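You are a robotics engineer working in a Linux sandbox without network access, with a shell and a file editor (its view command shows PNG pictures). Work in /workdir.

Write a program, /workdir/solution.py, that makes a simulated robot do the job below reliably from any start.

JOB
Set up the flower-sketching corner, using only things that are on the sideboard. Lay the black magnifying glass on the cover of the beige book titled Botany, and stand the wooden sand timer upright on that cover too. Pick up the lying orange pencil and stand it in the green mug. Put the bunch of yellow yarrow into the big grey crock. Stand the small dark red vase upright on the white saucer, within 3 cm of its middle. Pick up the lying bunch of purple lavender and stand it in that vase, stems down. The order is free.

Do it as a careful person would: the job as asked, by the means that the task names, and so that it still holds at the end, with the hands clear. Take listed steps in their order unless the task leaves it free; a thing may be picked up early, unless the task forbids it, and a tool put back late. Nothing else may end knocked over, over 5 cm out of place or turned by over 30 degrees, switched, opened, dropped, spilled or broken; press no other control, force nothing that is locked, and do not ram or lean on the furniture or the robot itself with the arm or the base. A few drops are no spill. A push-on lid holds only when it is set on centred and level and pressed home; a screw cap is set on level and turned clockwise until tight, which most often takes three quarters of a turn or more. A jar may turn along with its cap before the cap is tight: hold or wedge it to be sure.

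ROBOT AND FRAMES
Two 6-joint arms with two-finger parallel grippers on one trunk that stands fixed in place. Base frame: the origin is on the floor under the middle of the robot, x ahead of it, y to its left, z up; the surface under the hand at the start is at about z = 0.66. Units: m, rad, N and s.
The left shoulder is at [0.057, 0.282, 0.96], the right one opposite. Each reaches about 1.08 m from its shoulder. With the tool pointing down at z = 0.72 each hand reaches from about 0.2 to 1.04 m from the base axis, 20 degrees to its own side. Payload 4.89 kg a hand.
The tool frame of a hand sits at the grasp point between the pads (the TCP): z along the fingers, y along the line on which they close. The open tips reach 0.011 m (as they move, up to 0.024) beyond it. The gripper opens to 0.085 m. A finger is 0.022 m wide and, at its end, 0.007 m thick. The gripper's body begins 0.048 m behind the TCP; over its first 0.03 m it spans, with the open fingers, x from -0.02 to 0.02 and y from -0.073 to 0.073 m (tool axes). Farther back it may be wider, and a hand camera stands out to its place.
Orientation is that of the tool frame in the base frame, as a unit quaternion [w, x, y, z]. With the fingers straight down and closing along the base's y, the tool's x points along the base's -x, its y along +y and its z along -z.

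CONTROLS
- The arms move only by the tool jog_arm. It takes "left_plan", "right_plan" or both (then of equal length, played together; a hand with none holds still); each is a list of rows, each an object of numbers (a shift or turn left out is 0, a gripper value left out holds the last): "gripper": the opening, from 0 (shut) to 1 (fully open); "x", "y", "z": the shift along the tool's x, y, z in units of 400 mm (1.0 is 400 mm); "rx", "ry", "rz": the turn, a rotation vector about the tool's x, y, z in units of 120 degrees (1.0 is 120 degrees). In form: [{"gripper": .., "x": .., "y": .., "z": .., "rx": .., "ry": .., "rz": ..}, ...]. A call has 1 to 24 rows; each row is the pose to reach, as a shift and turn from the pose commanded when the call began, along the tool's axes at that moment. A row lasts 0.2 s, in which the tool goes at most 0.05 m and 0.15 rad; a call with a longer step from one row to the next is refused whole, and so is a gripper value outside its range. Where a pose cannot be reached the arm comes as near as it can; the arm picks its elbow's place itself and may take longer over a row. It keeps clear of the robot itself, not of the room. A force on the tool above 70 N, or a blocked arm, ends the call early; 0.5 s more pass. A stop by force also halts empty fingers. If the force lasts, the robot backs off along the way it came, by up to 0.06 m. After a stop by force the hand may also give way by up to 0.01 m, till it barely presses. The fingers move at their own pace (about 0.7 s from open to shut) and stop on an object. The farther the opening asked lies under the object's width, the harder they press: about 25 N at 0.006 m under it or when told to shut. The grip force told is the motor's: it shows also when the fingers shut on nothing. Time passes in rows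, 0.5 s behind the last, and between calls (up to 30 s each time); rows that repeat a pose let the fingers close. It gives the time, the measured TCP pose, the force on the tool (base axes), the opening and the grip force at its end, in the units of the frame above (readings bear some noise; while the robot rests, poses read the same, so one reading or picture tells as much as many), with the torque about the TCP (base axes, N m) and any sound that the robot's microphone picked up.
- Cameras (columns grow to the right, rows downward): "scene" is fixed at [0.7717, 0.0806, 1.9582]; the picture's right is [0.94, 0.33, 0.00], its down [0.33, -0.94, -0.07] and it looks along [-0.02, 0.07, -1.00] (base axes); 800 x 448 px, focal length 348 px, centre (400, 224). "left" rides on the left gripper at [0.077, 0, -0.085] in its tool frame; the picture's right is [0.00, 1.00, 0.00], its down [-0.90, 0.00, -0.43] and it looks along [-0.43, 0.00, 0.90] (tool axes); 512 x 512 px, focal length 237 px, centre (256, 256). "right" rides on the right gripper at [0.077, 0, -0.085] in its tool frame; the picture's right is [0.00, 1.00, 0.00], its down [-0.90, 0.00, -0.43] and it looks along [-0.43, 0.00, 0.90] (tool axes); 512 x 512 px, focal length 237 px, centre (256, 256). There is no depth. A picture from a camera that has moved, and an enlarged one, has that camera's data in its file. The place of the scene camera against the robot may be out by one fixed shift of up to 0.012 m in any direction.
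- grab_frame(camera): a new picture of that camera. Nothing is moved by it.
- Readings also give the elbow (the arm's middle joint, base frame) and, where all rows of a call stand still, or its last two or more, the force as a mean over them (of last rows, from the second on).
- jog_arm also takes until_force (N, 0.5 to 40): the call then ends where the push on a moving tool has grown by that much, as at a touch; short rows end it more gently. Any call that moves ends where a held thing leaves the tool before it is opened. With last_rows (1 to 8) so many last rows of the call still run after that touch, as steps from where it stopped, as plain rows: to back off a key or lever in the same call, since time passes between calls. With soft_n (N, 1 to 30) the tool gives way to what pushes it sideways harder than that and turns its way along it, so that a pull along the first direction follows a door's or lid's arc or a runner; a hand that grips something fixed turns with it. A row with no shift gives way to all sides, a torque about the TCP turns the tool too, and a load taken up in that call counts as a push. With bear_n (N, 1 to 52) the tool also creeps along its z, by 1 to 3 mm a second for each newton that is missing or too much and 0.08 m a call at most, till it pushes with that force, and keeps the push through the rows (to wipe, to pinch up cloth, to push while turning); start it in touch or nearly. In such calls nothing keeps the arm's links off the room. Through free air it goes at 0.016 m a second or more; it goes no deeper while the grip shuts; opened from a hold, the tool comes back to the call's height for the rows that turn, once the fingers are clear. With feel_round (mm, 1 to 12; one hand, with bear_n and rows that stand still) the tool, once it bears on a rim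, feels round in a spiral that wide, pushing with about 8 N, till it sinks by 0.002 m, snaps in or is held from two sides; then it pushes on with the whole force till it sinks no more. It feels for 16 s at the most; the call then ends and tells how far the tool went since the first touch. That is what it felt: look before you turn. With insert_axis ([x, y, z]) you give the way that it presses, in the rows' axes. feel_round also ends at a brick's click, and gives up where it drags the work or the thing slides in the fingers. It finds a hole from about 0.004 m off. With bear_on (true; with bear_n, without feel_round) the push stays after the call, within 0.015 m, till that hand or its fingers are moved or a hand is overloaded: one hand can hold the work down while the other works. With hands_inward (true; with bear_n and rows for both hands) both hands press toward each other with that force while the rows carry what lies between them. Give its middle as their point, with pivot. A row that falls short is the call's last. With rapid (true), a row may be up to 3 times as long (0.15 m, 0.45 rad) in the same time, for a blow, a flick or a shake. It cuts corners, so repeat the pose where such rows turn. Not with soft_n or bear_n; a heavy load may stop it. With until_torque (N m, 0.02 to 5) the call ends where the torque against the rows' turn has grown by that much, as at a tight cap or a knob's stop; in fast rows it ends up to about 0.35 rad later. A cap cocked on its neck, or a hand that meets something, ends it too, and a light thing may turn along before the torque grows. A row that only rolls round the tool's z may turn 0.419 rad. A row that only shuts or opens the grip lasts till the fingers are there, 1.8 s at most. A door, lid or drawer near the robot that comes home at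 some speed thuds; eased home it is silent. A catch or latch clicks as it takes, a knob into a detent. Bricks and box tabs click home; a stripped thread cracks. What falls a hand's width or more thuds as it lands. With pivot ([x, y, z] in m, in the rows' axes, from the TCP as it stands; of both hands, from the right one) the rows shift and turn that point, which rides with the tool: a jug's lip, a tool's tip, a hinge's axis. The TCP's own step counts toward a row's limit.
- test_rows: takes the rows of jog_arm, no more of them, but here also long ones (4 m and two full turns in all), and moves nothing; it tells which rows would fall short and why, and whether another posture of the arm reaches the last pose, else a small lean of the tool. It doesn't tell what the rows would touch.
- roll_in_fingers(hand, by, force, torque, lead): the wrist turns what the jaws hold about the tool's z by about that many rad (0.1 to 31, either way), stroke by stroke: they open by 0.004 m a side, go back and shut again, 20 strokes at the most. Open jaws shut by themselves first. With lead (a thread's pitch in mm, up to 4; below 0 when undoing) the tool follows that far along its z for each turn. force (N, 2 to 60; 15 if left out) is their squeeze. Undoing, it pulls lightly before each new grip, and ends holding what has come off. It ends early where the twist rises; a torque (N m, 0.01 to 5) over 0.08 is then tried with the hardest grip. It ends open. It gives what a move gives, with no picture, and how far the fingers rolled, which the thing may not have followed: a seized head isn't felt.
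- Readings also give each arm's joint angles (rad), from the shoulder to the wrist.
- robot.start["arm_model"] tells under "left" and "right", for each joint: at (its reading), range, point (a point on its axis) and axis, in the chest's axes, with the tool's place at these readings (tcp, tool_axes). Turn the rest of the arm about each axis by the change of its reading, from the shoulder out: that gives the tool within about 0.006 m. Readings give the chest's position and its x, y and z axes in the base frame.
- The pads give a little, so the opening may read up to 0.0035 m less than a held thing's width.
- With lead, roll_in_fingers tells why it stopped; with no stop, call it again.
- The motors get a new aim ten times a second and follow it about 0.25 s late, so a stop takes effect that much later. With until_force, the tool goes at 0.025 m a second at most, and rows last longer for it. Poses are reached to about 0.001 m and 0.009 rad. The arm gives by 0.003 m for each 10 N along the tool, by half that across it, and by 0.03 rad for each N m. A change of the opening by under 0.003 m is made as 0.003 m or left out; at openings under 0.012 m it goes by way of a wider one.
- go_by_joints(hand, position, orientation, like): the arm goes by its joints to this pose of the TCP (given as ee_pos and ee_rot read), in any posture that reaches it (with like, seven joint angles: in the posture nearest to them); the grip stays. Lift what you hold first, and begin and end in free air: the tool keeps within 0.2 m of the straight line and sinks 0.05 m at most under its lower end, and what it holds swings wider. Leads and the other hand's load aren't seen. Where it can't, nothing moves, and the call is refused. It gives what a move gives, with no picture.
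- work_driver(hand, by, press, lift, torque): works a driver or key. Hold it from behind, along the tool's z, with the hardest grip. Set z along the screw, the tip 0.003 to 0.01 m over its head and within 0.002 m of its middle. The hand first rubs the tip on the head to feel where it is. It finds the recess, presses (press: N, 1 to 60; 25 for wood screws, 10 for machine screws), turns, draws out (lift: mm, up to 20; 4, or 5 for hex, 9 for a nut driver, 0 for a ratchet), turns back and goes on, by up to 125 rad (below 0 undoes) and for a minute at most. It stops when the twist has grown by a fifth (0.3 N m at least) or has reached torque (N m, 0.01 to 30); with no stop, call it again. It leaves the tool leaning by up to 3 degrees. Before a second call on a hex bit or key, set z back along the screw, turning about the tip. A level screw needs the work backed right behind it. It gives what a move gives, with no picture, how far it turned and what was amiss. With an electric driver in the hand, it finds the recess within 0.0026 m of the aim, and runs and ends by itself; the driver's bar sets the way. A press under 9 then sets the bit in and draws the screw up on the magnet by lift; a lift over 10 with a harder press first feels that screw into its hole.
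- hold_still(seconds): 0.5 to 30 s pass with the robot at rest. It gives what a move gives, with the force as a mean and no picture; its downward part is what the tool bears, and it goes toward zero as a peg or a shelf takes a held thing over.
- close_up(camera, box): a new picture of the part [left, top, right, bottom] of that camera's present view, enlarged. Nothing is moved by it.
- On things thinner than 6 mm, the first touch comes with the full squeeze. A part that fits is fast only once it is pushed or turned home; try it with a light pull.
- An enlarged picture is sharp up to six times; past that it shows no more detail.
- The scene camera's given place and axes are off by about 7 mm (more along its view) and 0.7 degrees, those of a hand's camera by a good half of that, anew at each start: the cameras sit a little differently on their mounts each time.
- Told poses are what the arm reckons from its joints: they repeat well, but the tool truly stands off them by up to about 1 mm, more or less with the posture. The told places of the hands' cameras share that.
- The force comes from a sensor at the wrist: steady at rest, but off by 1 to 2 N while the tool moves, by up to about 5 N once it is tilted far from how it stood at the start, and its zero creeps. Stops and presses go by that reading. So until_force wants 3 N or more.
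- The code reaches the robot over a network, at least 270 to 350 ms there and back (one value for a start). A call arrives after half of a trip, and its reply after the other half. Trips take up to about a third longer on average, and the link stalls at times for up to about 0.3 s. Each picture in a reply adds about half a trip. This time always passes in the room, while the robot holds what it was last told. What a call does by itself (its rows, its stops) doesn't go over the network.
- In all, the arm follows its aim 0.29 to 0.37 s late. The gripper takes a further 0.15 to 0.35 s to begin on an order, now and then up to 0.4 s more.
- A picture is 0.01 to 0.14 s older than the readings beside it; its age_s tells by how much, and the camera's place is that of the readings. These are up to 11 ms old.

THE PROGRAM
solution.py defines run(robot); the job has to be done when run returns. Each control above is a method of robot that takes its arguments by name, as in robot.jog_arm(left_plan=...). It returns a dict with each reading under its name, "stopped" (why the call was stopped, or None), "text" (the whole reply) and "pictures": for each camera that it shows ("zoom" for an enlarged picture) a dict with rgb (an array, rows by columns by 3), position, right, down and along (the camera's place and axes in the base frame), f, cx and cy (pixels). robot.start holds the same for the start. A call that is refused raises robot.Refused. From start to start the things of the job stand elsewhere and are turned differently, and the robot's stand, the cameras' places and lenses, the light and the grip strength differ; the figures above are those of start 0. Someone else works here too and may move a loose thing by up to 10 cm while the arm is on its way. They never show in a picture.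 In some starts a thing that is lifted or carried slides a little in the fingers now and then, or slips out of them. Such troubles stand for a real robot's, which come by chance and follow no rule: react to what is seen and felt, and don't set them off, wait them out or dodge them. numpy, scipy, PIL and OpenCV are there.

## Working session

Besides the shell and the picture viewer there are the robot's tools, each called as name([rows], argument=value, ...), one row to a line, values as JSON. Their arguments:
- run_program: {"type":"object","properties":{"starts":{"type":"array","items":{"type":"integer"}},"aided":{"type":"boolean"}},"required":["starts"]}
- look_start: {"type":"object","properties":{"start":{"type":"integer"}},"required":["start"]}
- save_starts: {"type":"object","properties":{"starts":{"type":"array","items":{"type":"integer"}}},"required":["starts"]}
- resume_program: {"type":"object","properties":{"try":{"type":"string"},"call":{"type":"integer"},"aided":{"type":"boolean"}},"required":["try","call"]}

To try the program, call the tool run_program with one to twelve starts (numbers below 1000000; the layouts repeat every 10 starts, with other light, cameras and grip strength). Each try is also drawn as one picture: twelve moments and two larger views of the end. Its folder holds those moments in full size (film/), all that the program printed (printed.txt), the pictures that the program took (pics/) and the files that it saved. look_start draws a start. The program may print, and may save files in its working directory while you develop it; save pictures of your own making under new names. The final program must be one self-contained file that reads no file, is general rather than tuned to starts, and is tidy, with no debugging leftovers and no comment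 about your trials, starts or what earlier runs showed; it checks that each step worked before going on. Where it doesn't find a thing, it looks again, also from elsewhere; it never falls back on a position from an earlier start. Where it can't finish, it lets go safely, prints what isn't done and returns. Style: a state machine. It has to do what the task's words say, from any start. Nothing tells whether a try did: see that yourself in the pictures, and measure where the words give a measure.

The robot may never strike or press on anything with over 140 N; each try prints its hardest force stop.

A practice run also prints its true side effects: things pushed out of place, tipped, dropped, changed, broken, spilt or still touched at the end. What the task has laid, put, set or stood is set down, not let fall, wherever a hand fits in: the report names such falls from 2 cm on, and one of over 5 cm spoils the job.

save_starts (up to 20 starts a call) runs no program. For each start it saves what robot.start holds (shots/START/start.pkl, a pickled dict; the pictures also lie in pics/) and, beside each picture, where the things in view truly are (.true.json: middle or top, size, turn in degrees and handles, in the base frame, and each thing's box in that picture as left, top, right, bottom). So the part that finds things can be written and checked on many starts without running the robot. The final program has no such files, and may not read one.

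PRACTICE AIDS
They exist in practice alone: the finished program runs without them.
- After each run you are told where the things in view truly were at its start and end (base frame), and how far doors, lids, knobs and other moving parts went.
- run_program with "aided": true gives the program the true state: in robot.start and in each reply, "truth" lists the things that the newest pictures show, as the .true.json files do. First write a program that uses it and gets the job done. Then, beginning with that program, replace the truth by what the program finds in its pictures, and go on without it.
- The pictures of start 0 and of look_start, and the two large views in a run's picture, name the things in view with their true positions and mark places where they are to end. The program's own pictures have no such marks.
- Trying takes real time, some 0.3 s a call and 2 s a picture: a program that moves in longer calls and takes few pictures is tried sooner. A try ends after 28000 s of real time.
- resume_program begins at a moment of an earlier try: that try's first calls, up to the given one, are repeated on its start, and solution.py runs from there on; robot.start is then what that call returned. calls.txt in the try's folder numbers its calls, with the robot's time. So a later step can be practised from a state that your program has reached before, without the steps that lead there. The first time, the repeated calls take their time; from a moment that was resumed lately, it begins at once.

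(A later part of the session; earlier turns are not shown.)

View /workdir/dev/o.png

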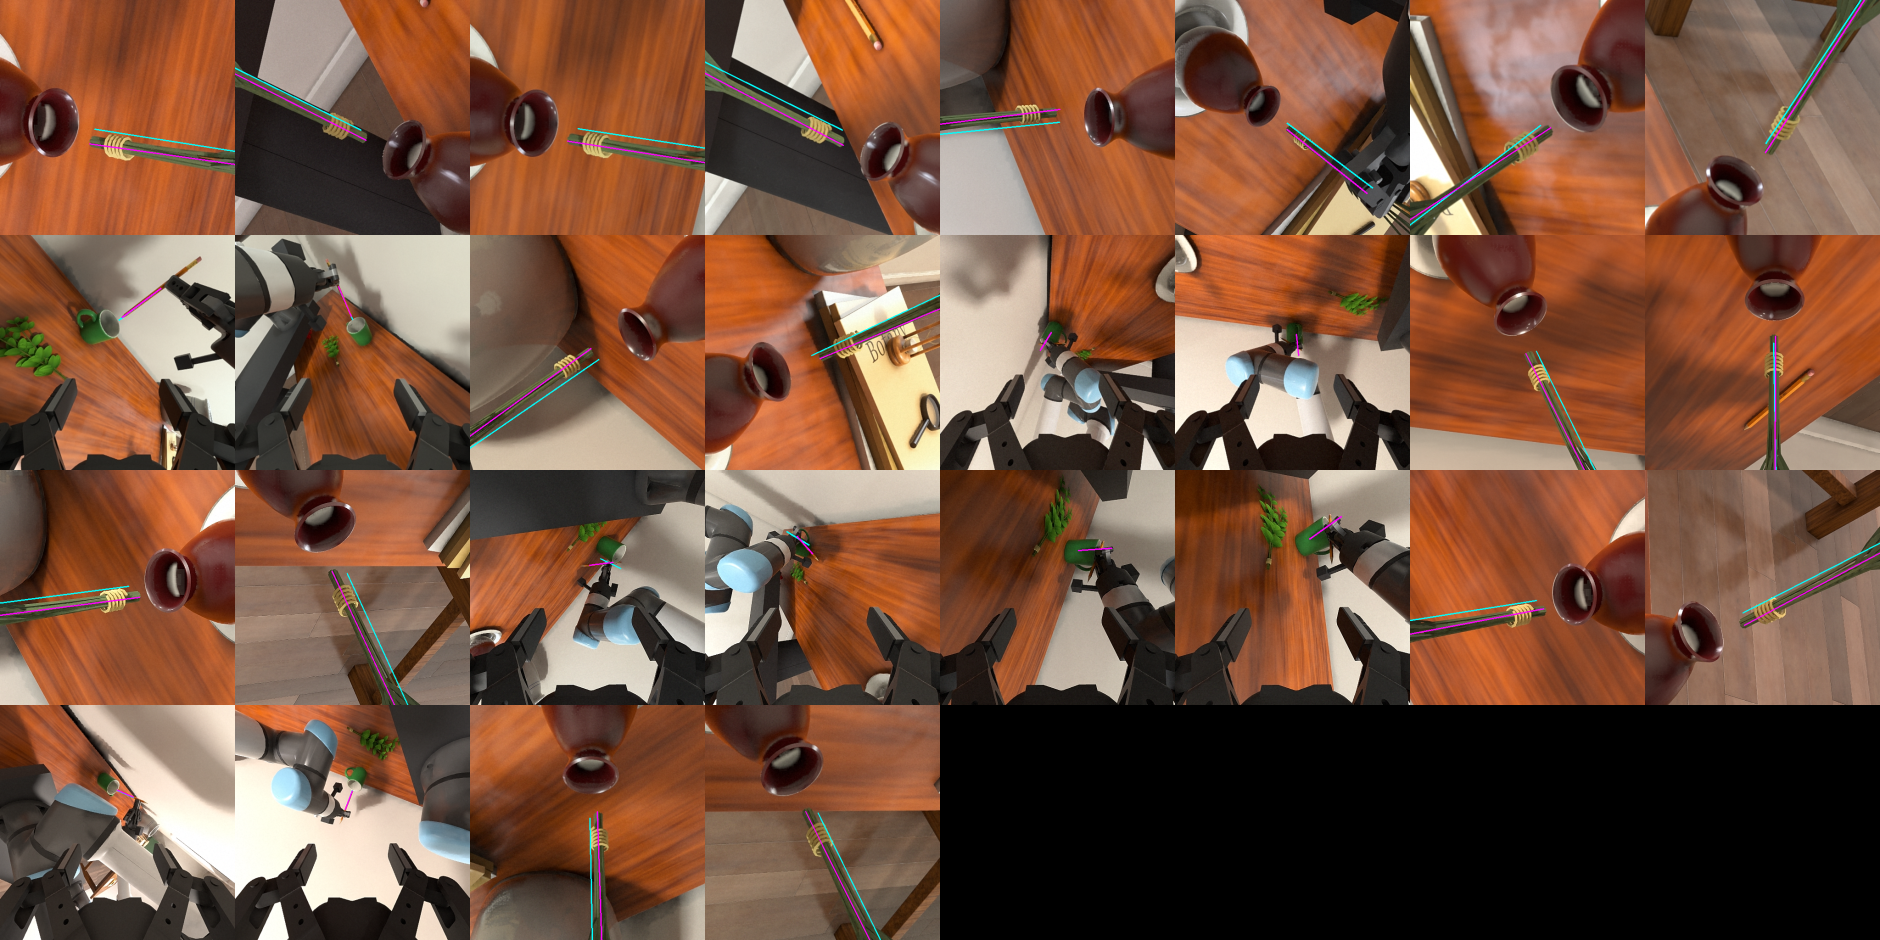

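```bash
cd /workdir && wc -l src/*.py solution.py && cat dev/mk.sh && cat dev/log.py dev/truth.py
```

```text
   102 src/00_head.py
   132 src/10_kin.py
   195 src/20_plan.py
   226 src/30_view.py
    89 src/35_things.py
   348 src/40_find.py
   117 src/50_rig.py
   287 src/60_grasp.py
   196 src/65_crew.py
   349 src/70_job.py
  2134 solution.py
  4175 total
#!/bin/bash
cd /workdir; cat src/*.py > dev/core.py; [ -n "$1" ] && cat dev/core.py "$@" > solution.py; true


# ---- development hooks
import pickle, time, builtins, traceback
np.set_printoptions(precision=4,suppress=True,linewidth=170)
_LOG=open('log.txt','w'); _DUMP=open('views.pkl','wb'); TRUTH={}; JOB=[None]; STATE=['']; _N=[0]; _SAID=[]
def log(*a):
    t=JOB[0].rig.reading.get('time_s',0) if JOB[0] else 0
    _LOG.write(f'{t:6.1f} '+' '.join(map(str,a))+'\n'); _LOG.flush()
def print(*a): log('SAY',*a); _SAID.append(' '.join(map(str,a))[:70])
def _truth(r):
    if 'truth' in r:
        t=r['truth']; t=t['things'] if isinstance(t,dict) else t
        for x in t: TRUTH[x['name']+('/top' if 'top' in x else '')]=x
class Spy:
    def __init__(s,r): s._r=r; s.start=r.start; s.Refused=r.Refused; _truth(r.start); s.n=0
    def __getattr__(s,n):
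        f=getattr(s._r,n)
        def g(**k):
            s.n+=1; r=f(**k); _truth(r)
            odd=[x[:x.find(';')][:110] for x in r['text'].split('\n') if x and not x.startswith(('left','right','chest','time_s'))]
            if odd and n not in('grab_frame','close_up'): log('   ODD',s.n,n,odd)
            return r
        return g
_view_of=Rig.view_of
def view_of(s,camera,picture):
    v=_view_of(s,camera,picture); j=JOB[0]; t=j.transfer if j else None; v.index=_N[0]; _N[0]+=1
    pickle.dump(dict(camera=camera,picture={k:(cv2.imencode('.png',np.asarray(x,np.uint8))[1] if k=='rgb' else x) for k,x in picture.items()},reading={k:x for k,x in s.reading.items() if k not in('pictures','truth','arm_model')},truth=dict(TRUTH),state=STATE[0],name=t and t.name,arm=t and t.arm,holding=j and list(j.held),hold=t and t.hold,grasp=t and (t.grasp.p,t.grasp.R),error=dict(s.camera_error),things=j and j.scene and {k:(x.p,x.R) for k,x in j.scene.things.items()}),_DUMP); _DUMP.flush()
    return v
Rig.view_of=view_of
_search=search
def search(looks,views,*a,**k):
    f=_search(looks,views,*a,**k); n=[k for d in(LOOKS,{'end':LOWER_END['lavender'],'pend':LOWER_END['pencil'],'heads':HEADS_FROM_ABOVE}) for k,v in d.items() if v is looks]
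    log('    see',n[0] if n else '?',f'#{_N[0]-1}x{len(views)} {f.fit:.2f}/{f.visible:.2f}',f.pose.p.round(3),round(np.degrees(azimuth(f.pose.R[:,0]))),inspect.stack()[1].function); return f
import inspect
_hang=find_hanging
def find_hanging(name,views,expected,tool):
    P,u=_hang(name,views,expected,tool); log('    hang',u,'shift in tool',((P.p-expected.p)@tool.R*1000).round(1),'turn',round(np.degrees(np.arccos(min(1,P.R[:,0]@expected.R[:,0]))),1),'eyes',[(v.pose.p-P.p).round(2) for v in views]); return P,u
_area=colour_area
def colour_area(f,v,*a):
    x=_area(f,v,*a); log('    area',f.__name__,v.camera,f'#{_N[0]-1}',round(x,1)); return x
_so=Rig.set_opening
def _set(s,arm,w):
    r=_so(s,arm,w)
    if STATE[0] not in('approach','survey'): log(f'    grip {arm[0]} {w*1000:.1f}: {s.opening(arm)*1000:.1f}/{s.squeeze(arm):.1f}')
    return r
Rig.set_opening=_set
def _spy(c,n,show):
    f=getattr(c,n)
    def g(s,*a,**k): r=f(s,*a,**k); log('   ',n,show(s,r,*a)); return r
    setattr(c,n,g)
_spy(Skills,'lower',lambda s,r,arm,*a:(round(r,4),s.rig.force(arm),s.rig.opening(arm),s.rig.squeeze(arm)))
_spy(Skills,'holds',lambda s,r,arm:(r,s.rig.opening(arm),s.rig.squeeze(arm)))
_spy(Skills,'feel_for_top',lambda s,r,arm,p,g:round(r.p[2]-p.p[2],4))
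_spy(Skills,'aim_camera',lambda s,r,*a:r)
def _wrap(n):
    f=getattr(Job,n)
    def g(s):
        STATE[0]=n; t=s.transfer; t0=time.process_time(); log(n.upper(),t and t.name,'call',s.rig.robot.n)
        try: return f(s)
        finally:
            t=s.transfer
            x=[k for k,v in NAMES.items() if t and v==t.name]; x=TRUTH.get(x[0]) if x else None
            if n in('choose','hand_over') and t: log('  plan',t.hold,t.arm,'flip',np.sign(t.q_hover[4]),'cost',round(t.cost,1),'lean',round(np.degrees(np.arccos(min(1,-t.grasp.R[2,2])))),'side',np.sign(t.grasp.R[0,0]),'down',t.set_down.pose.p,f'cpu {time.process_time()-t0:.1f}')
            elif x or time.process_time()-t0>3: log('  end',n,x and (x['centre'],x['yaw'],x['tilt']),f'cpu {time.process_time()-t0:.1f}')
            if n=='survey' and s.scene: log('board',s.scene.board,'clutter',len(s.scene.clutter)); pickle.dump([dict(vars(s.scene.board)),s.scene.clutter],open('scene.pkl','wb'))
    setattr(Job,n,g)
for _s in State:
    if _s is not State.DONE: _wrap(_s.name.lower())
def run(robot):
    JOB[0]=Job(Spy(robot))
    try: JOB[0].run()
    except Exception: log(traceback.format_exc()); builtins.print('CRASH',traceback.format_exc()[-300:]); raise
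    finally: builtins.print(' | '.join(_SAID)[:500])
NAMES={'magnifying glass':'magnifier','botany book':'book','sand timer':'timer','pencil':'pencil','mug':'mug','yarrow bunch':'yarrow','stoneware crock':'crock','glazed vase':'vase','saucer':'saucer','lavender bunch':'lavender'}
def truth_poses(things):
    out={}
    for t in things:
        n=NAMES.get(t['name'])
        if n is None: continue
        yaw=np.radians(t['yaw']); R=turn(yaw*UP)
        if n=='mug':
            if 'top' in t: out[n]=Pose(at_height(t['top'],.66),R)
            elif n not in out: out[n]=Pose(at_height(t['centre'],.66)-.018*R[:,0],R)
            continue
        c=np.array(t['centre']); f=at_height(c,t['foot_top_z'][0])
        if n=='book': out[n]=Pose(at_height(c,.7),R)
        elif n=='pencil': R=turn((yaw+np.pi/2)*UP); out[n]=Pose(at_height(c,.66)-.089*R[:,0],R)
        elif n in LENGTH: out[n]=Pose(at_height(c,.66)-LENGTH[n]/2*R[:,0],R)
        elif n=='magnifier': R=turn((yaw+MAGFLIP)*UP); out[n]=Pose(f-.029*R[:,0],R)
        else: out[n]=Pose(f,np.eye(3))
    return out
MAGFLIP=0
```

```bash
cd /workdir && cat src/00_head.py src/10_kin.py src/20_plan.py
```

```text
"""Sets up the flower-sketching corner on the sideboard."""
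from dataclasses import dataclass, field, replace
from enum import Enum
from itertools import combinations, product

import cv2
import numpy as np
from scipy import ndimage
from scipy.optimize import least_squares
from scipy.spatial.transform import Rotation

UP = np.array([0.0, 0.0, 1.0])
ARMS = ("left", "right")


class Setback(Exception):
    """A step did not work as planned; the state machine decides what follows."""


class Missing(Setback):
    """A thing is not where it should be."""

    def __init__(self, name):
        super().__init__(f"the {name} is not where it should be")
        self.name = name


def other(arm):
    return ARMS[1 - ARMS.index(arm)]


# ---------------------------------------------------------------- geometry

def unit(v):
    v = np.asarray(v, float)
    return v / np.linalg.norm(v, axis=-1, keepdims=True)


def heading(angle):
    return np.array([np.cos(angle), np.sin(angle), 0.0])


def azimuth(v):
    return float(np.arctan2(v[1], v[0]))


def at_height(point, z):
    return np.array([point[0], point[1], z])


def gap(a, b):
    """Horizontal distance of two points."""
    return float(np.hypot(a[0] - b[0], a[1] - b[1]))


def turn(rotvec):
    return Rotation.from_rotvec(rotvec).as_matrix()


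def turn_between(a, b):
    """The shortest rotation that takes direction a to direction b."""
    axis = np.cross(a, b)
    sine = np.linalg.norm(axis)
    return np.eye(3) if sine < 1e-9 else turn(axis / sine * np.arctan2(sine, np.dot(a, b)))


def axes(z, x_hint):
    """A rotation with this z axis whose x axis is as near to the hint as can be."""
    z = unit(z)
    x = unit(x_hint - z * np.dot(x_hint, z))
    return np.column_stack([x, np.cross(z, x), z])


@dataclass(frozen=True)
class Pose:
    p: np.ndarray
    R: np.ndarray

    def __matmul__(self, other):
        return Pose(self.p + self.R @ other.p, self.R @ other.R)

    def inverse(self):
        return Pose(-self.R.T @ self.p, self.R.T)

    def apply(self, points):
        return np.asarray(points) @ self.R.T + self.p

    def shifted(self, by):
        return Pose(self.p + by, self.R)

    def backed(self, by):
        return self.shifted(-by * self.R[:, 2])

    def line_to(self, other, step=0.01, angle=0.05):
        """Evenly spaced poses on the straight way to the other pose, without this one."""
        spin = Rotation.from_matrix(self.R.T @ other.R).as_rotvec()
        count = int(max(np.linalg.norm(other.p - self.p) / step, np.linalg.norm(spin) / angle)) + 1
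        parts = np.arange(1, count + 1) / count
        turns = turn(parts[:, None] * spin)
        return [Pose(self.p + k * (other.p - self.p), self.R @ r) for k, r in zip(parts, turns)]


# ---------------------------------------------------------------- the arms

SIDE = {"left": 1.0, "right": -1.0}
UPPER_ARM, FOREARM, WRIST_OFFSET, WRIST_LINK, TOOL_LENGTH = 0.425, 0.392, 0.134, 0.1, 0.242
JOINT_LOW = np.array([-2.92, -1.60, 0.25, -1.11, -2.92, -3.02])
JOINT_HIGH = np.array([2.92, 1.90, 2.80, 4.72, 2.92, 3.02])
WRIST_BEND = 0.22           # the least distance of the fifth joint from its singular angles
FULL_OPENING = 0.085


def shoulder(arm):
    return np.array([0.06, 0.42 * SIDE[arm], 0.96])


def arm_chain(arm, q):
    """Joint places and tool poses for rows of six joint angles."""
    q, side = np.atleast_2d(q), SIDE[arm]
    swing = -side * q[:, 0]
    ahead = np.column_stack([np.cos(swing), np.sin(swing), np.zeros(len(q))])
    inward = -side * np.cross(UP, ahead)
    cos, sin = (lambda a: np.cos(a)[:, None]), (lambda a: np.sin(a)[:, None])
    elbow = shoulder(arm) + UPPER_ARM * (ahead * sin(q[:, 1]) + UP * cos(q[:, 1]))
    bend = q[:, 1] + q[:, 2]
    forearm_end = elbow + FOREARM * (ahead * sin(bend) + UP * cos(bend))
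    link = ahead * cos(bend - q[:, 3]) - UP * sin(bend - q[:, 3])
    wrist = forearm_end + WRIST_OFFSET * inward + WRIST_LINK * link
    z = inward * cos(q[:, 4]) + side * np.cross(link, inward) * sin(q[:, 4])
    x = -link * cos(q[:, 5]) + side * np.cross(z, link) * sin(q[:, 5])
    return dict(inward=inward, elbow=elbow, forearm_end=forearm_end, link=link, wrist=wrist,
                p=wrist + TOOL_LENGTH * z, R=np.stack([x, np.cross(z, x), z], axis=2))


def tool_poses(arm, q):
    chain = arm_chain(arm, q)
    return [Pose(p, R) for p, R in zip(chain["p"], chain["R"])]


def joints_for(arm, poses, flip):
    """Joint angles for the poses in one of the two wrist postures; NaN rows are out of reach."""
    side = SIDE[arm]
    R = np.array([pose.R for pose in poses])
    x, z = R[:, :, 0], R[:, :, 2]
    reach = np.array([pose.p for pose in poses]) - TOOL_LENGTH * z - shoulder(arm)
    dot = lambda a, b: np.sum(a * b, axis=1)
    with np.errstate(invalid="ignore", divide="ignore"):
        out = np.sqrt(reach[:, 0] ** 2 + reach[:, 1] ** 2 - WRIST_OFFSET ** 2)
        swing = np.arctan2(reach[:, 1], reach[:, 0]) + np.arctan2(side * WRIST_OFFSET, out)
        ahead = np.column_stack([np.cos(swing), np.sin(swing), np.zeros(len(R))])
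        inward = -side * np.cross(UP, ahead)
        q4 = flip * np.arccos(np.clip(dot(z, inward), -1, 1))
        link = side * np.cross(inward, z) / np.sin(q4)[:, None]
        far, high = out - WRIST_LINK * dot(link, ahead), reach[:, 2] - WRIST_LINK * link[:, 2]
        q2 = np.arccos((far ** 2 + high ** 2 - UPPER_ARM ** 2 - FOREARM ** 2) / (2 * UPPER_ARM * FOREARM))
        q1 = np.arctan2(far, high) - np.arctan2(FOREARM * np.sin(q2), UPPER_ARM + FOREARM * np.cos(q2))
        q3 = (q1 + q2 + np.arctan2(link[:, 2], dot(link, ahead)) + 1.3) % (2 * np.pi) - 1.3
        q5 = np.arctan2(side * dot(x, np.cross(z, link)), -dot(x, link))
        q = np.column_stack([(-side * swing + np.pi) % (2 * np.pi) - np.pi, q1, q2, q3, q4, q5])
        good = np.all((q >= JOINT_LOW) & (q <= JOINT_HIGH), axis=1) & (np.abs(q4) > WRIST_BEND)
    q[~good] = np.nan
    return q


def joint_line(a, b, step=0.04):
    """Joint angles on the straight way from a to b, with both ends."""
    span = np.abs(b - a) @ np.array([1.0, 1.0, 0.8, 0.45, 0.4, 0.25])
    return np.linspace(a, b, int(max(span / step, np.abs(b - a).max() / 0.1)) + 2)


def finger_reach(opening):
    """How far the finger tips reach beyond the TCP."""
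    return 0.024 - 0.013 * (opening / FULL_OPENING) ** 2


def finger_balls(opening):
    """Balls (x, y, z, radius) in the tool frame that cover the two pads."""
    tip, y = finger_reach(opening), opening / 2 + 0.004
    return np.array([(x, s * y, tip - back, 0.005) for s in (-1, 1) for x in (-0.0065, 0.0065)
                     for back in (0.005, 0.014, 0.024)])


def hand_balls(opening):
    """Balls in the tool frame that cover the gripper behind its pads, and the camera."""
    tip, y, part = finger_reach(opening), opening / 2, opening / FULL_OPENING
    balls = [(0, 0, z, 0.041) for z in (-0.105, -0.125, -0.15)]
    balls += [(0, -0.018, -0.078, 0.031), (0, 0.018, -0.078, 0.031)]
    balls += [(0.05, 0, -0.105, 0.018), (0.085, 0, -0.1, 0.031)]
    for s in (-1, 1):
        balls += [(0, s * (y + 0.008), tip - 0.033, 0.014), (0, s * (y + 0.012), tip - 0.046, 0.018),
                  (0, s * (0.034 + 0.022 * part), -0.043 - 0.008 * part, 0.019),
                  (0, s * (0.046 + 0.009 * part), -0.066 - 0.006 * part, 0.02), (0, s * 0.04, -0.085, 0.02)]
    return np.array(balls)


def link_balls(arm, chain):
    """Centres and radii of balls that cover the links: first the upper arm and forearm, then the wrist."""
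    inward, elbow, end, wrist = chain["inward"], chain["elbow"], chain["forearm_end"], chain["wrist"]
    base, link, z = shoulder(arm) + 0 * elbow, chain["link"], chain["R"][:, :, 2]
    rods = [(base - 0.1 * UP, base + 0.02 * UP, 0.068, 3), (base + 0.06 * inward, base + 0.15 * inward, 0.066, 2),
            (base + 0.138 * inward, elbow + 0.138 * inward, 0.055, 8), (elbow, elbow + 0.15 * inward, 0.066, 4),
            (elbow, end, 0.046, 9), (end - 0.025 * inward, end + 0.13 * inward, 0.047, 4),
            (wrist - 0.125 * link, wrist, 0.047, 4), (wrist - 0.025 * z, wrist + 0.06 * z, 0.047, 3)]
    centres = [a + k * (b - a) for a, b, _, n in rods for k in np.linspace(0, 1, n)]
    return np.stack(centres, axis=1), np.concatenate([[r] * n for _, _, r, n in rods])


def arm_balls(arm, q, opening=FULL_OPENING):
    """Centres and radii of balls that cover a whole arm in one posture."""
    chain = arm_chain(arm, q)
    centres, radii = link_balls(arm, chain)
    hand = np.vstack([finger_balls(opening) + [0, 0, 0, 0.004], hand_balls(opening)])
    return np.vstack([centres[0], hand[:, :3] @ chain["R"][0].T + chain["p"][0]]), np.concatenate([radii, hand[:, 3]])


def blocked(eyes, targets, centres, radii):
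    """For each line of sight, whether one of the balls lies on it."""
    eyes, targets = np.broadcast_arrays(np.atleast_2d(eyes), np.atleast_2d(targets))
    line, offset = (targets - eyes)[:, None], centres - eyes[:, None]
    part = np.clip((offset * line).sum(axis=2) / (line ** 2).sum(axis=2), 0, 1)
    return (np.linalg.norm(offset - part[..., None] * line, axis=2) < radii).any(axis=1)


BASE_BALLS, INNER_BALLS, MID_BALLS, LINK_BALLS = 5, 17, 26, 37      # where base, upper arm, forearm and wrist end


def beam_distance(points):
    """Distance from the robot's cross beam, its column and its mast."""
    out = np.abs(points - [0.005, 0.0, 0.765]) - [0.148, 0.558, 0.035]
    beam = np.linalg.norm(np.maximum(out, 0), axis=-1) + np.minimum(out.max(axis=-1), 0)
    column = np.maximum(np.hypot(points[..., 0], points[..., 1]) - 0.12, points[..., 2] - 0.76)
    return np.minimum(np.minimum(beam, column), np.hypot(points[..., 0] + 0.1, points[..., 1]) - 0.035)


# ---------------------------------------------------------------- free space

@dataclass
class Board:
    """The sideboard's top: a point on its back edge, the way to the wall, and its extent."""
    origin: np.ndarray
    inward: np.ndarray
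    depth: float
    ends: tuple
    z: float

    @property
    def along(self):
        return np.cross(UP, self.inward)

    def local(self, points):
        offset = np.asarray(points)[..., :2] - self.origin[:2]
        return offset @ self.along[:2], offset @ self.inward[:2]

    def point(self, u, v, height=0.0):
        return at_height(self.origin + u * self.along + v * self.inward, self.z + height)

    def inset(self, points):
        """How far points lie inside the top's edges."""
        u, v = self.local(points)
        return np.min([u - self.ends[0], self.ends[1] - u, v + self.depth, -v], axis=0)


WALL_GAP = 0.024            # between the sideboard's back edge and the wall


class Space:
    """Tells how much room one arm, with what it holds, has in given postures.

    Obstacles are upright tubes (x, y, inner radius, outer radius, top); solid ones have a negative inner radius.
    """

    def __init__(self, board, tubes, arm, other_q, opening, load=None):
        self.board, self.arm = board, arm
        self.tubes = np.reshape(tubes, (-1, 5))
        fingers, hand = finger_balls(opening), hand_balls(opening)
        load = np.zeros((0, 4)) if load is None else load
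        self.tool = np.vstack([hand, fingers, load])
        self.body = len(hand)
        self.other, self.other_radii = arm_balls(other(arm), other_q, 0.07)
        self.other_radii[:LINK_BALLS] += 0.015

    def clearance(self, centres, radii):
        """Each ball's distance from the wall and the things on the sideboard."""
        room = WALL_GAP - self.board.local(centres)[1] - radii
        if len(self.tubes):
            x, y, inner, outer, top = self.tubes.T
            low = centres[..., 2] - radii < top.max() + 0.06
            near = centres[low]
            out = np.hypot(near[:, :1] - x, near[:, 1:2] - y)
            aside, above = np.maximum(out - outer, inner - out), near[:, 2:] - top
            distance = np.hypot(np.maximum(aside, 0), np.maximum(above, 0)) + np.minimum(np.maximum(aside, above), 0)
            room[low] = np.minimum(room[low], distance.min(axis=1) - np.broadcast_to(radii, low.shape)[low])
        return room

    @staticmethod
    def _apart(a, a_radii, b, b_radii):
        square = (a ** 2).sum(-1)[..., None] + (b ** 2).sum(-1)[..., None, :] - 2 * a @ np.swapaxes(b, -1, -2)
        return (np.sqrt(np.maximum(square, 0)) - a_radii[:, None] - b_radii).min(axis=(-1, -2))

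    def hand_room(self, p, R, touching=False):
        """Room of the hand alone. When touching, the pads and the load may meet the top."""
        centres, radii = np.einsum("nij,mj->nmi", R, self.tool[:, :3]) + p[:, None], self.tool[:, 3]
        height = centres[..., 2] - radii - self.board.z
        height = height[:, :self.body] + 0.006 if touching else height
        room = np.minimum(self.clearance(centres, radii), beam_distance(centres) - radii - 0.01)
        return np.minimum(room.min(axis=1), height.min(axis=1)), centres

    def room(self, q, touching=False):
        """The least distance from anything, for each row of joint angles."""
        q = np.atleast_2d(q)
        valid = ~np.isnan(q).any(axis=1)
        result = np.full(len(q), -1.0)
        if not valid.any():
            return result
        chain = arm_chain(self.arm, q[valid])
        room, tool = self.hand_room(chain["p"], chain["R"], touching)
        links, radii = link_balls(self.arm, chain)
        moving, sizes = links[:, BASE_BALLS:], radii[BASE_BALLS:]
        outer = np.concatenate([links[:, MID_BALLS + 4:], tool], axis=1)
        outer_radii = np.concatenate([radii[MID_BALLS + 4:], self.tool[:, 3]])
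        result[valid] = np.min([
            room, self.clearance(moving, sizes).min(axis=1) - 0.008,
            (moving[..., 2] - sizes).min(axis=1) - self.board.z - 0.01,
            (beam_distance(moving) - sizes).min(axis=1) - 0.01,
            self._apart(outer, outer_radii, links[:, :INNER_BALLS], radii[:INNER_BALLS]) - 0.005,
            self._apart(tool, self.tool[:, 3], links[:, INNER_BALLS:MID_BALLS], radii[INNER_BALLS:MID_BALLS]),
            self._apart(moving, sizes, self.other, self.other_radii) - 0.012,
            self._apart(tool, self.tool[:, 3], self.other, self.other_radii) - 0.008], axis=0)
        return result

    def track(self, poses, flip, touching=False):
        """Joint angles along the poses and the least room on the way; no room where a joint would jump."""
        q = joints_for(self.arm, poses, flip)
        if np.isnan(q).any() or (len(q) > 1 and np.abs(np.diff(q, axis=0)).max() > 0.35):
            return q, -1.0
        return q, float(self.room(q, touching).min())

    def route(self, start, goal, rng, upright=None, inset=-np.inf, margin=0.02):
        """Corners of a free way in joint space, or None.

        Upright is a tool direction that has to keep pointing up; the tool stays by inset inside the top's edges.
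        """
        ends = np.array([start, goal])
        end_room = self.room(ends) - 0.002
        end_points = arm_chain(self.arm, ends)["p"]
        inset = min(inset, self.board.inset(end_points).min() - 0.015)

        def free(a, b):
            q = joint_line(a, b, 0.025)
            chain = arm_chain(self.arm, q)
            away = np.linalg.norm(chain["p"][:, None] - end_points, axis=2)
            needed = np.minimum(margin, (end_room + 0.2 * np.maximum(away - 0.02, 0)).min(axis=1))
            if upright is not None and (chain["R"] @ upright)[:, 2].min() < 0.96:
                return False
            if a[4] * b[4] < 0 and not flip_allowed(chain["p"]):
                return False
            if not self._over_board(chain["p"]).all() or self.board.inset(chain["p"]).min() < inset:
                return False
            return all((self.room(q[k::4]) >= needed[k::4]).all() for k in range(min(4, len(q))))

        if free(start, goal):
            return [start, goal]
        trees = [[(start, None)], [(goal, None)]]
        for attempt in range(260):
            via = self._sample(ends, attempt, rng, upright)
            if via is None or self.room(via)[0] < margin:
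                continue
            joined = [self._connect(tree, via, free) for tree in trees]
            if all(joined):
                return shortened(branch(trees[0])[::-1] + branch(trees[1])[1:], free)
        return None

    def _over_board(self, points):
        """Keeps the hand away from the parts of the room that were not looked at."""
        u, v = self.board.local(points)
        near = (u > self.board.ends[0] - 0.05) & (u < self.board.ends[1] - 0.1) & (v > -self.board.depth - 0.15)
        return (near | (points[:, 2] > 1.05) | (np.hypot(points[:, 0], points[:, 1]) < 0.62)) & (points[:, 0] > 0.1)

    def _sample(self, ends, attempt, rng, upright):
        """A posture to try as a corner: first straight above the ends, then ever farther afield."""
        if attempt < 6:
            q = ends[attempt % 2]
            pose = tool_poses(self.arm, q)[0]
            pose = pose.shifted((0.07 * UP - 0.03 * self.board.inward) * (1 + attempt // 2))
        elif upright is not None or attempt % 3 == 0:
            q = ends[rng.integers(2)]
            a, b = arm_chain(self.arm, ends)["p"]
            place = a + rng.random() * (b - a) + rng.normal(0, 0.07, 3) + rng.uniform(0, 0.2) * UP
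            pose = Pose(place, turn(UP * rng.normal(0, 0.8)) @ tool_poses(self.arm, q)[0].R)
        else:
            q = ends[0] + rng.random(6) * (ends[1] - ends[0]) + rng.normal(0, 0.2 + attempt / 500, 6)
            q = np.clip(q - [0, rng.uniform(0, 0.4), 0, 0, 0, 0], JOINT_LOW, JOINT_HIGH)
            same_posture = ends[0, 4] * ends[1, 4] > 0
            return None if abs(q[4]) < 0.4 or (same_posture and q[4] * ends[0, 4] < 0) else q
        q = joints_for(self.arm, [pose], np.sign(q[4]))[0]
        return None if np.isnan(q).any() else q

    @staticmethod
    def _connect(tree, via, free):
        for node in sorted(tree, key=lambda node: np.abs(node[0] - via).sum())[:3]:
            if free(node[0], via):
                tree.append((via, node))
                return True
        return False


def flip_allowed(points):
    """A change of the wrist's posture has to keep the tool near the straight line and not let it sink."""
    straight = np.linspace(points[0], points[-1], len(points))
    return (np.linalg.norm(points - straight, axis=1).max() < 0.18
            and points[:, 2].min() > min(points[0, 2], points[-1, 2]) - 0.04)


def branch(tree):
    corners, node = [], tree[-1]
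    while node:
        corners.append(node[0])
        node = node[1]
    return corners


def shortened(corners, free):
    kept, index = [corners[0]], 0
    while index < len(corners) - 1:
        index = next(k for k in range(len(corners) - 1, index, -1) if k == index + 1 or free(corners[index], corners[k]))
        kept.append(corners[index])
    return kept
```

```bash
cd /workdir && cat src/30_view.py src/35_things.py
```

```text
# ---------------------------------------------------------------- pictures

CAMERA_MOUNT = Pose(np.array([0.077, 0.0, -0.085]), axes([-0.4305, 0.0, 0.9026], np.array([0.0, 1.0, 0.0])))


@dataclass
class View:
    """A picture, the pose of its camera (x right, y down, z ahead) and how far each pixel's view is free."""
    camera: str
    rgb: np.ndarray
    pose: Pose
    f: float
    centre: np.ndarray
    free: np.ndarray = None

    @classmethod
    def of(cls, camera, picture):
        R = axes(picture["along"], np.asarray(picture["right"], float))
        return cls(camera, np.asarray(picture["rgb"], np.uint8), Pose(np.asarray(picture["position"], float), R),
                   float(picture["f"]), np.array([picture["cx"], picture["cy"]]) - 0.5)

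    @property
    def size(self):
        return np.array(self.rgb.shape[1::-1])

    def pixels(self, points):
        local = (np.asarray(points) - self.pose.p) @ self.pose.R
        return self.centre + self.f * local[..., :2] / np.maximum(local[..., 2:], 1e-4)

    def rays(self, pixels):
        flat = (np.asarray(pixels, float) - self.centre) / self.f
        return np.concatenate([flat, np.ones_like(flat[..., :1])], axis=-1) @ self.pose.R.T

    def on_plane(self, pixels, z):
        rays = self.rays(pixels)
        return self.pose.p + rays * (z - self.pose.p[2]) / np.minimum(rays[..., 2:], -1e-6)

    def grain(self, point):
        """The size of a pixel at that point."""
        return float((point - self.pose.p) @ self.pose.R[:, 2]) / self.f

    def corrected(self, error):
        return replace(self, pose=self.pose @ Pose(error[:3], turn(error[3:])))

    def hide(self, centres, radii):
        """Notes that these balls block the view."""
        rays = unit(self.rays(np.dstack(np.meshgrid(*(np.arange(1.5, n, 4) for n in self.size))))).astype(np.float32)
        offset = (centres - self.pose.p).astype(np.float32)
        limit = np.sum(offset ** 2, axis=1) - radii.astype(np.float32) ** 2
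        along = rays @ offset[limit > 0].T
        free = np.where(along > np.sqrt(limit[limit > 0]), along, 100).min(axis=2, initial=100)
        free = cv2.resize(free, tuple(map(int, self.size)), interpolation=cv2.INTER_NEAREST)
        self.free = free if self.free is None else np.minimum(self.free, free)

    def flat(self, grid, z):
        """The picture as seen from straight above, true to scale at height z, and the size of its pixels there.

        The size is infinite where the view is blocked.
        """
        corner = grid.place(0, 0, z)
        local = self.pose.R.T @ np.column_stack([grid.place(1, 0, z) - corner, grid.place(0, 1, z) - corner, corner - self.pose.p])
        warp = np.vstack([self.f * local[:2] + np.outer(self.centre, local[2]), local[2]])
        image, coarser = self.rgb, grid.step / max(self.grain(at_height(grid.middle, z)), 3e-4)
        if coarser > 1.4:
            image = cv2.GaussianBlur(image, (0, 0), 0.4 * min(coarser, 6))
        size, flags = grid.shape[::-1], cv2.WARP_INVERSE_MAP
        rgb = cv2.warpPerspective(image, warp, size, flags=flags | cv2.INTER_LINEAR, borderMode=cv2.BORDER_REPLICATE)
        free = cv2.warpPerspective(self.free, warp, size, flags=flags | cv2.INTER_NEAREST)
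        columns, rows = np.arange(size[0], dtype=np.float32), np.arange(size[1], dtype=np.float32)[:, None]
        x, y, depth = (a * columns + (b * rows + c) for a, b, c in local.astype(np.float32))
        seen = (depth > 0) & (free ** 2 > x ** 2 + y ** 2 + depth ** 2)
        return rgb.astype(np.float32), np.where(seen, depth / np.float32(self.f), np.float32(np.inf))


@dataclass
class Grid:
    """A level raster; its columns run along the direction `across`."""
    middle: np.ndarray
    half: tuple
    step: float
    across: np.ndarray = field(default_factory=lambda: heading(0.0))

    @property
    def shape(self):
        return tuple(2 * int(h / self.step) + 1 for h in self.half[::-1])

    def place(self, column, row, z):
        column, row = (np.asarray(k, float)[..., None] - n // 2 for k, n in zip((column, row), self.shape[::-1]))
        return at_height(self.middle, z) + self.step * (column * self.across + row * np.cross(UP, self.across))

    def points(self, z):
        return self.place(*np.meshgrid(np.arange(self.shape[1]), np.arange(self.shape[0])), z)


def blur(image, sigma):
    return cv2.GaussianBlur(image.astype(np.float32), (0, 0), sigma)


def channels(rgb):
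    return rgb[..., 0], rgb[..., 1], rgb[..., 2]


def ramp(values, low, high):
    """Rises from 0 at low to 1 at high."""
    return np.clip((values - low) / (high - low), 0, 1).astype(np.float32)


def saturation(rgb):
    r, g, b = channels(rgb)
    most = np.maximum(np.maximum(r, g), b)
    return (most - np.minimum(np.minimum(r, g), b)) / (most + 4)


def yellowness(rgb):
    """0 for red, 1 for yellow, more for green; shade and white glare leave it unchanged."""
    r, g, b = channels(rgb)
    return np.clip((g - b) / np.maximum(r - b, 12), -1, 2)


def is_wood(rgb):
    r, g, _ = channels(rgb)
    return (saturation(rgb) > 0.52) & (r > 1.3 * g) & (r > 45) & (yellowness(rgb) > 0.1)


# ---------------------------------------------------------------- the sideboard and the cameras' mounts

SURFACE_HEIGHT = 0.66


def find_board(views, z):
    """Fits a rectangle to the wooden top; its far long side is the one at the wall."""
    grid = Grid(np.array([0.45, 0.1, z]), (0.9, 1.3), 0.004)
    flats = [(is_wood(rgb), np.isfinite(grain)) for rgb, grain in (view.flat(grid, z) for view in views)]
    wood = np.sum([wooden & seen for wooden, seen in flats], axis=0)
    rest = np.sum([~wooden & seen for wooden, seen in flats], axis=0)
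    labels, count = ndimage.label(ndimage.binary_opening((wood > 0) & (wood >= 0.5 * rest), iterations=3))
    if count == 0:
        raise Setback("the sideboard is not in view")
    top = labels == 1 + np.argmax(np.bincount(labels.ravel())[1:])
    points = grid.points(z)
    bare = ndimage.binary_dilation((wood == 0) & (rest > 0), iterations=3)
    edge = points[top & ~ndimage.binary_erosion(top) & bare]
    angles = np.radians(np.arange(-89, 90, 0.25))
    counts = [np.bincount(np.maximum((edge @ heading(a) - 0.35) / 0.008, 0).astype(int), minlength=2)[1:] for a in angles]
    best = int(np.argmax([np.convolve(c, [1, 2, 1]).max() for c in counts]))
    inward = heading(angles[best])
    far = np.percentile(points[top] @ inward, 99) + 0.005
    for width in (0.025, 0.012, 0.007):
        line = edge[np.abs(edge @ inward - far) < width]
        if len(line) < 40:
            raise Setback("the sideboard's back edge is not in view")
        normal = np.linalg.svd(line - line.mean(axis=0), full_matrices=False)[2][1]
        inward = unit(at_height(normal * np.sign(normal @ inward), 0))
        far = float(np.median(line @ inward))
    u, v = points[top] @ np.cross(UP, inward), points[top] @ inward - far
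    rows = np.bincount((np.maximum(-v, 0) / 0.008).astype(int))
    depth = 0.008 * (1 + np.flatnonzero(rows > 0.45 * np.median(rows[:40]))[-1])
    ends = np.percentile(u, [0.1, 99.9]) + [-0.005, 0.005]
    return Board(at_height(inward * (far + 0.002), z), inward, depth, tuple(ends), z)


def board_grid(board, step, border=0.0):
    half = ((board.ends[1] - board.ends[0]) / 2 + border, board.depth / 2 + border)
    return Grid(board.point(np.mean(board.ends), -board.depth / 2), half, step, -board.along)


def wood_grain(view, grid, z):
    """The fine pattern of the top; zero where the view shows anything else or is too coarse."""
    rgb, grain = view.flat(grid, z)
    tone = np.log(rgb[..., 1] + 20)
    plain = is_wood(blur(rgb, 1)) & (np.abs(blur(tone, 1) - blur(tone, 8)) < 0.25)
    return (blur(tone, 1) - blur(tone, 5)) * ndimage.binary_erosion(plain & (grain < 0.0032), iterations=4)


def grain_matches(a, b, grid, z, reach):
    """Points at which two views show the same patch of grain, each pair with two directions weighted by how sure it is."""
    (high, wide), found = (16, 36), []
    shared = cv2.blur(((a != 0) & (b != 0)).astype(np.float32), (2 * wide + 1, 2 * high + 1))
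    b = np.pad(b, reach)
    for row in range(high, a.shape[0] - high, 20):
        for column in range(wide, a.shape[1] - wide, 36):
            if shared[row, column] < 0.8:
                continue
            patch = a[row - high:row + high + 1, column - wide:column + wide + 1]
            area = b[row - high:row + high + 2 * reach + 1, column - wide:column + wide + 2 * reach + 1]
            score = cv2.matchTemplate(area, patch, cv2.TM_CCOEFF_NORMED)
            j, i = np.unravel_index(np.argmax(score[1:-1, 1:-1]), (2 * reach - 1,) * 2)
            peak = score[j:j + 3, i:i + 3]
            slope = np.array([peak[1, 2] - peak[1, 0], peak[2, 1] - peak[0, 1]]) / 2
            twist = (peak[0, 0] + peak[2, 2] - peak[0, 2] - peak[2, 0]) / 4
            bend = -np.array([[peak[1] @ [1, -2, 1], twist], [twist, peak[:, 1] @ [1, -2, 1]]])
            strengths, directions = np.linalg.eigh(bend)
            if peak[1, 1] < 0.7 or strengths[0] < 1e-4:
                continue
            to = np.array([column + i + 1 - reach, row + j + 1 - reach]) + np.clip(np.linalg.solve(bend, slope), -1, 1)
            ways = unit(grid.place(*directions, 0) - grid.place(0, 0, 0)) * np.sqrt(strengths / strengths[1])[:, None]
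            found.append((grid.place(column, row, z), grid.place(*to, z), *ways))
    return np.reshape(found, (-1, 4, 3))


def calibrate(views, board):
    """Finds how each camera truly sits, such that the wood's grain agrees in all views."""
    cameras = sorted({view.camera for view in views})
    spread = np.concatenate([[0.012] * 3 + [0.012] * 3 if c == "scene" else [0.004] * 3 + [0.007] * 3 for c in cameras])
    state, grid, z = np.zeros(len(spread)), board_grid(board, 0.0015), board.z

    def placed(x):
        return [view.corrected(x[6 * cameras.index(view.camera):][:6]) for view in views]

    def misfit(x):
        now = placed(x)
        apart = np.concatenate([np.einsum("nk,nwk->nw", now[i].on_plane(a, z) - now[j].on_plane(b, z), ways)
                                for i, j, a, b, ways in pairs]).ravel() / (0.00025 * reach)
        return np.concatenate([apart / (1 + apart ** 2) ** 0.375, x / spread])

    for reach in (26, 10, 4, 3):
        now, pairs = placed(state), []
        grains = [wood_grain(view, grid, z) for view in now]
        for i, j in combinations(range(len(views)), 2):
            found = [] if views[i].camera == views[j].camera == "scene" else grain_matches(grains[i], grains[j], grid, z, reach)
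            if len(found):
                pairs.append((i, j, now[i].pixels(found[:, 0]), now[j].pixels(found[:, 1]), found[:, 2:]))
        if not pairs:
            raise Setback("the cameras' views do not overlap")
        state = least_squares(misfit, state, x_scale=spread, max_nfev=20).x
    return dict(zip(cameras, state.reshape(-1, 6)))
# ---------------------------------------------------------------- the things
# A standing thing's frame lies under its middle. A lying thing's frame lies on the top under its lower end (the
# magnifier's under its lens), with x along it. The book's frame lies in the middle of its cover, with y along it.

X_AXIS, Y_AXIS = heading(0.0), heading(np.pi / 2)
BOOK_SIZE, BOOK_TOP = np.array([0.171, 0.22]), 0.04
CROCK_HEIGHT, CROCK_RIM, CROCK_MOUTH, CROCK_FLOOR = 0.238, 0.091, 0.074, 0.013
MUG_HEIGHT, MUG_RIM, MUG_FLOOR = 0.095, 0.039, 0.007
VASE_HEIGHT, VASE_LIP, VASE_BELLY, VASE_FLOOR = 0.111, 0.0178, 0.034, 0.005
TIMER_HEIGHT, TIMER_RADIUS = 0.081, 0.017
SAUCER_HEIGHT, SAUCER_RADIUS, SAUCER_FLOOR = 0.018, 0.06, 0.007
LENS_RADIUS, LENS_TO_END = 0.023, 0.081
LENGTH = {"pencil": 0.178, "lavender": 0.207, "yarrow": 0.21}
LEANING_RADIUS = {"pencil": 0.075, "lavender": 0.055, "yarrow": 0.07}
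AXIS_HEIGHT = {"pencil": 0.0035, "lavender": 0.008, "yarrow": 0.012}
HEADS = np.array([0.2, 0.0, 0.018])         # the middle of the yarrow's flower heads

BODY = {name: np.array(balls, float) for name, balls in {
    "magnifier": [(*(0.018 * heading(a)[:2]), 0.004, 0.007) for a in np.arange(0, 6.2, 0.7)]
                 + [(x, 0, 0.004, 0.005) for x in np.arange(0.03, 0.08, 0.012)],
    "timer": [(0, 0, z, 0.02) for z in (0.018, 0.04, 0.063)],
    "vase": [(0, 0, 0.035, 0.035), (0, 0, 0.06, 0.026), (0, 0, 0.094, 0.02)],
    "pencil": [(x, 0, 0.0035, 0.0045) for x in np.linspace(0.004, 0.174, 12)],
    "lavender": [(x, 0, 0.008, 0.007) for x in (0.006, 0.02, 0.034, 0.048)]
                + [(x, 0, 0.012, 0.013) for x in (0.07, 0.09, 0.11, 0.13)]
                + [(x, y, 0.013, 0.014) for x in (0.155, 0.175, 0.195) for y in (-0.012, 0.012)],
    "yarrow": [(x, 0, 0.01, 0.008) for x in (0.007, 0.022, 0.037, 0.052)]
              + [(x, y * x, 0.016, 0.012) for x in (0.08, 0.11, 0.14, 0.165) for y in (-0.14, 0.14)]
              + [(0.193, y, 0.019, 0.018) for y in np.linspace(-0.041, 0.041, 5)],
}.items()}

HOLDER = {"magnifier": "book", "timer": "book", "yarrow": "crock", "vase": "saucer", "lavender": "vase", "pencil": "mug"}
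WORDS = {"magnifier": "the magnifying glass lies on the book", "timer": "the sand timer stands on the book",
         "yarrow": "the yarrow is in the crock", "vase": "the vase stands on the saucer",
         "lavender": "the lavender stands in the vase", "pencil": "the pencil stands in the mug"}


def tubes_of(name, pose):
    """Upright tubes (x, y, inner radius, outer radius, top) that cover a thing."""
    x, y, z = pose.p
    if name in BODY:
        return [(*c[:2], -1, r, c[2] + r) for c, r in zip(pose.apply(BODY[name][:, :3]), BODY[name][:, 3])]
    if name == "book":
        spots = pose.apply([(a, b, 0) for a in (-0.05, 0.05) for b in (-0.075, 0, 0.075)])
        return [(*spot[:2], -1, 0.06, z) for spot in spots]
    return {"crock": [(x, y, CROCK_MOUTH, 0.098, z + CROCK_HEIGHT)],
            "saucer": [(x, y, -1, SAUCER_RADIUS, z + SAUCER_HEIGHT)],
            "mug": [(x, y, MUG_RIM - 0.006, MUG_RIM + 0.002, z + MUG_HEIGHT)]
                   + [(*pose.apply([out, 0, 0])[:2], -1, 0.016, z + 0.085) for out in (0.052, 0.064)]}[name]


@dataclass
class Scene:
    """What is known of the sideboard: where the things are, and tubes that cover whatever else lies on it."""
    board: Board
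    things: dict = field(default_factory=dict)
    clutter: list = field(default_factory=list)
    placed: set = field(default_factory=set)

    def tubes(self, without=()):
        tubes = list(self.clutter)
        for name, pose in self.things.items():
            if name in without:
                continue
            if name in self.placed and name in LENGTH:
                x, y, z = self.things[HOLDER[name]].p
                tubes.append((x, y, -1, LEANING_RADIUS[name], z + LENGTH[name] + 0.005))
            else:
                tubes += tubes_of(name, pose)
        return tubes

    def on_cover(self, points, border=0.0):
        return bool((np.abs(self.things["book"].inverse().apply(points)[..., :2]) < BOOK_SIZE / 2 - border).all())

    def support(self, name, pose):
        """The height of what a thing at that place rests on."""
        middle = pose.apply(BODY[name][:, :3].mean(axis=0))
        if "book" in self.things and self.on_cover(middle):
            return self.things["book"].p[2]
        on_saucer = name not in LENGTH and "saucer" in self.things and gap(middle, self.things["saucer"].p) < 0.035
        return self.board.z + SAUCER_FLOOR * on_saucer

    def rests_in_place(self, name):
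        """Whether the magnifier, the timer or the vase is where the job wants it."""
        if name == "vase":
            return gap(self.things[name].p, self.things["saucer"].p) < 0.02
        return self.on_cover(self.things[name].apply(BODY[name][:, :3]), BODY[name][:, 3].max())
```

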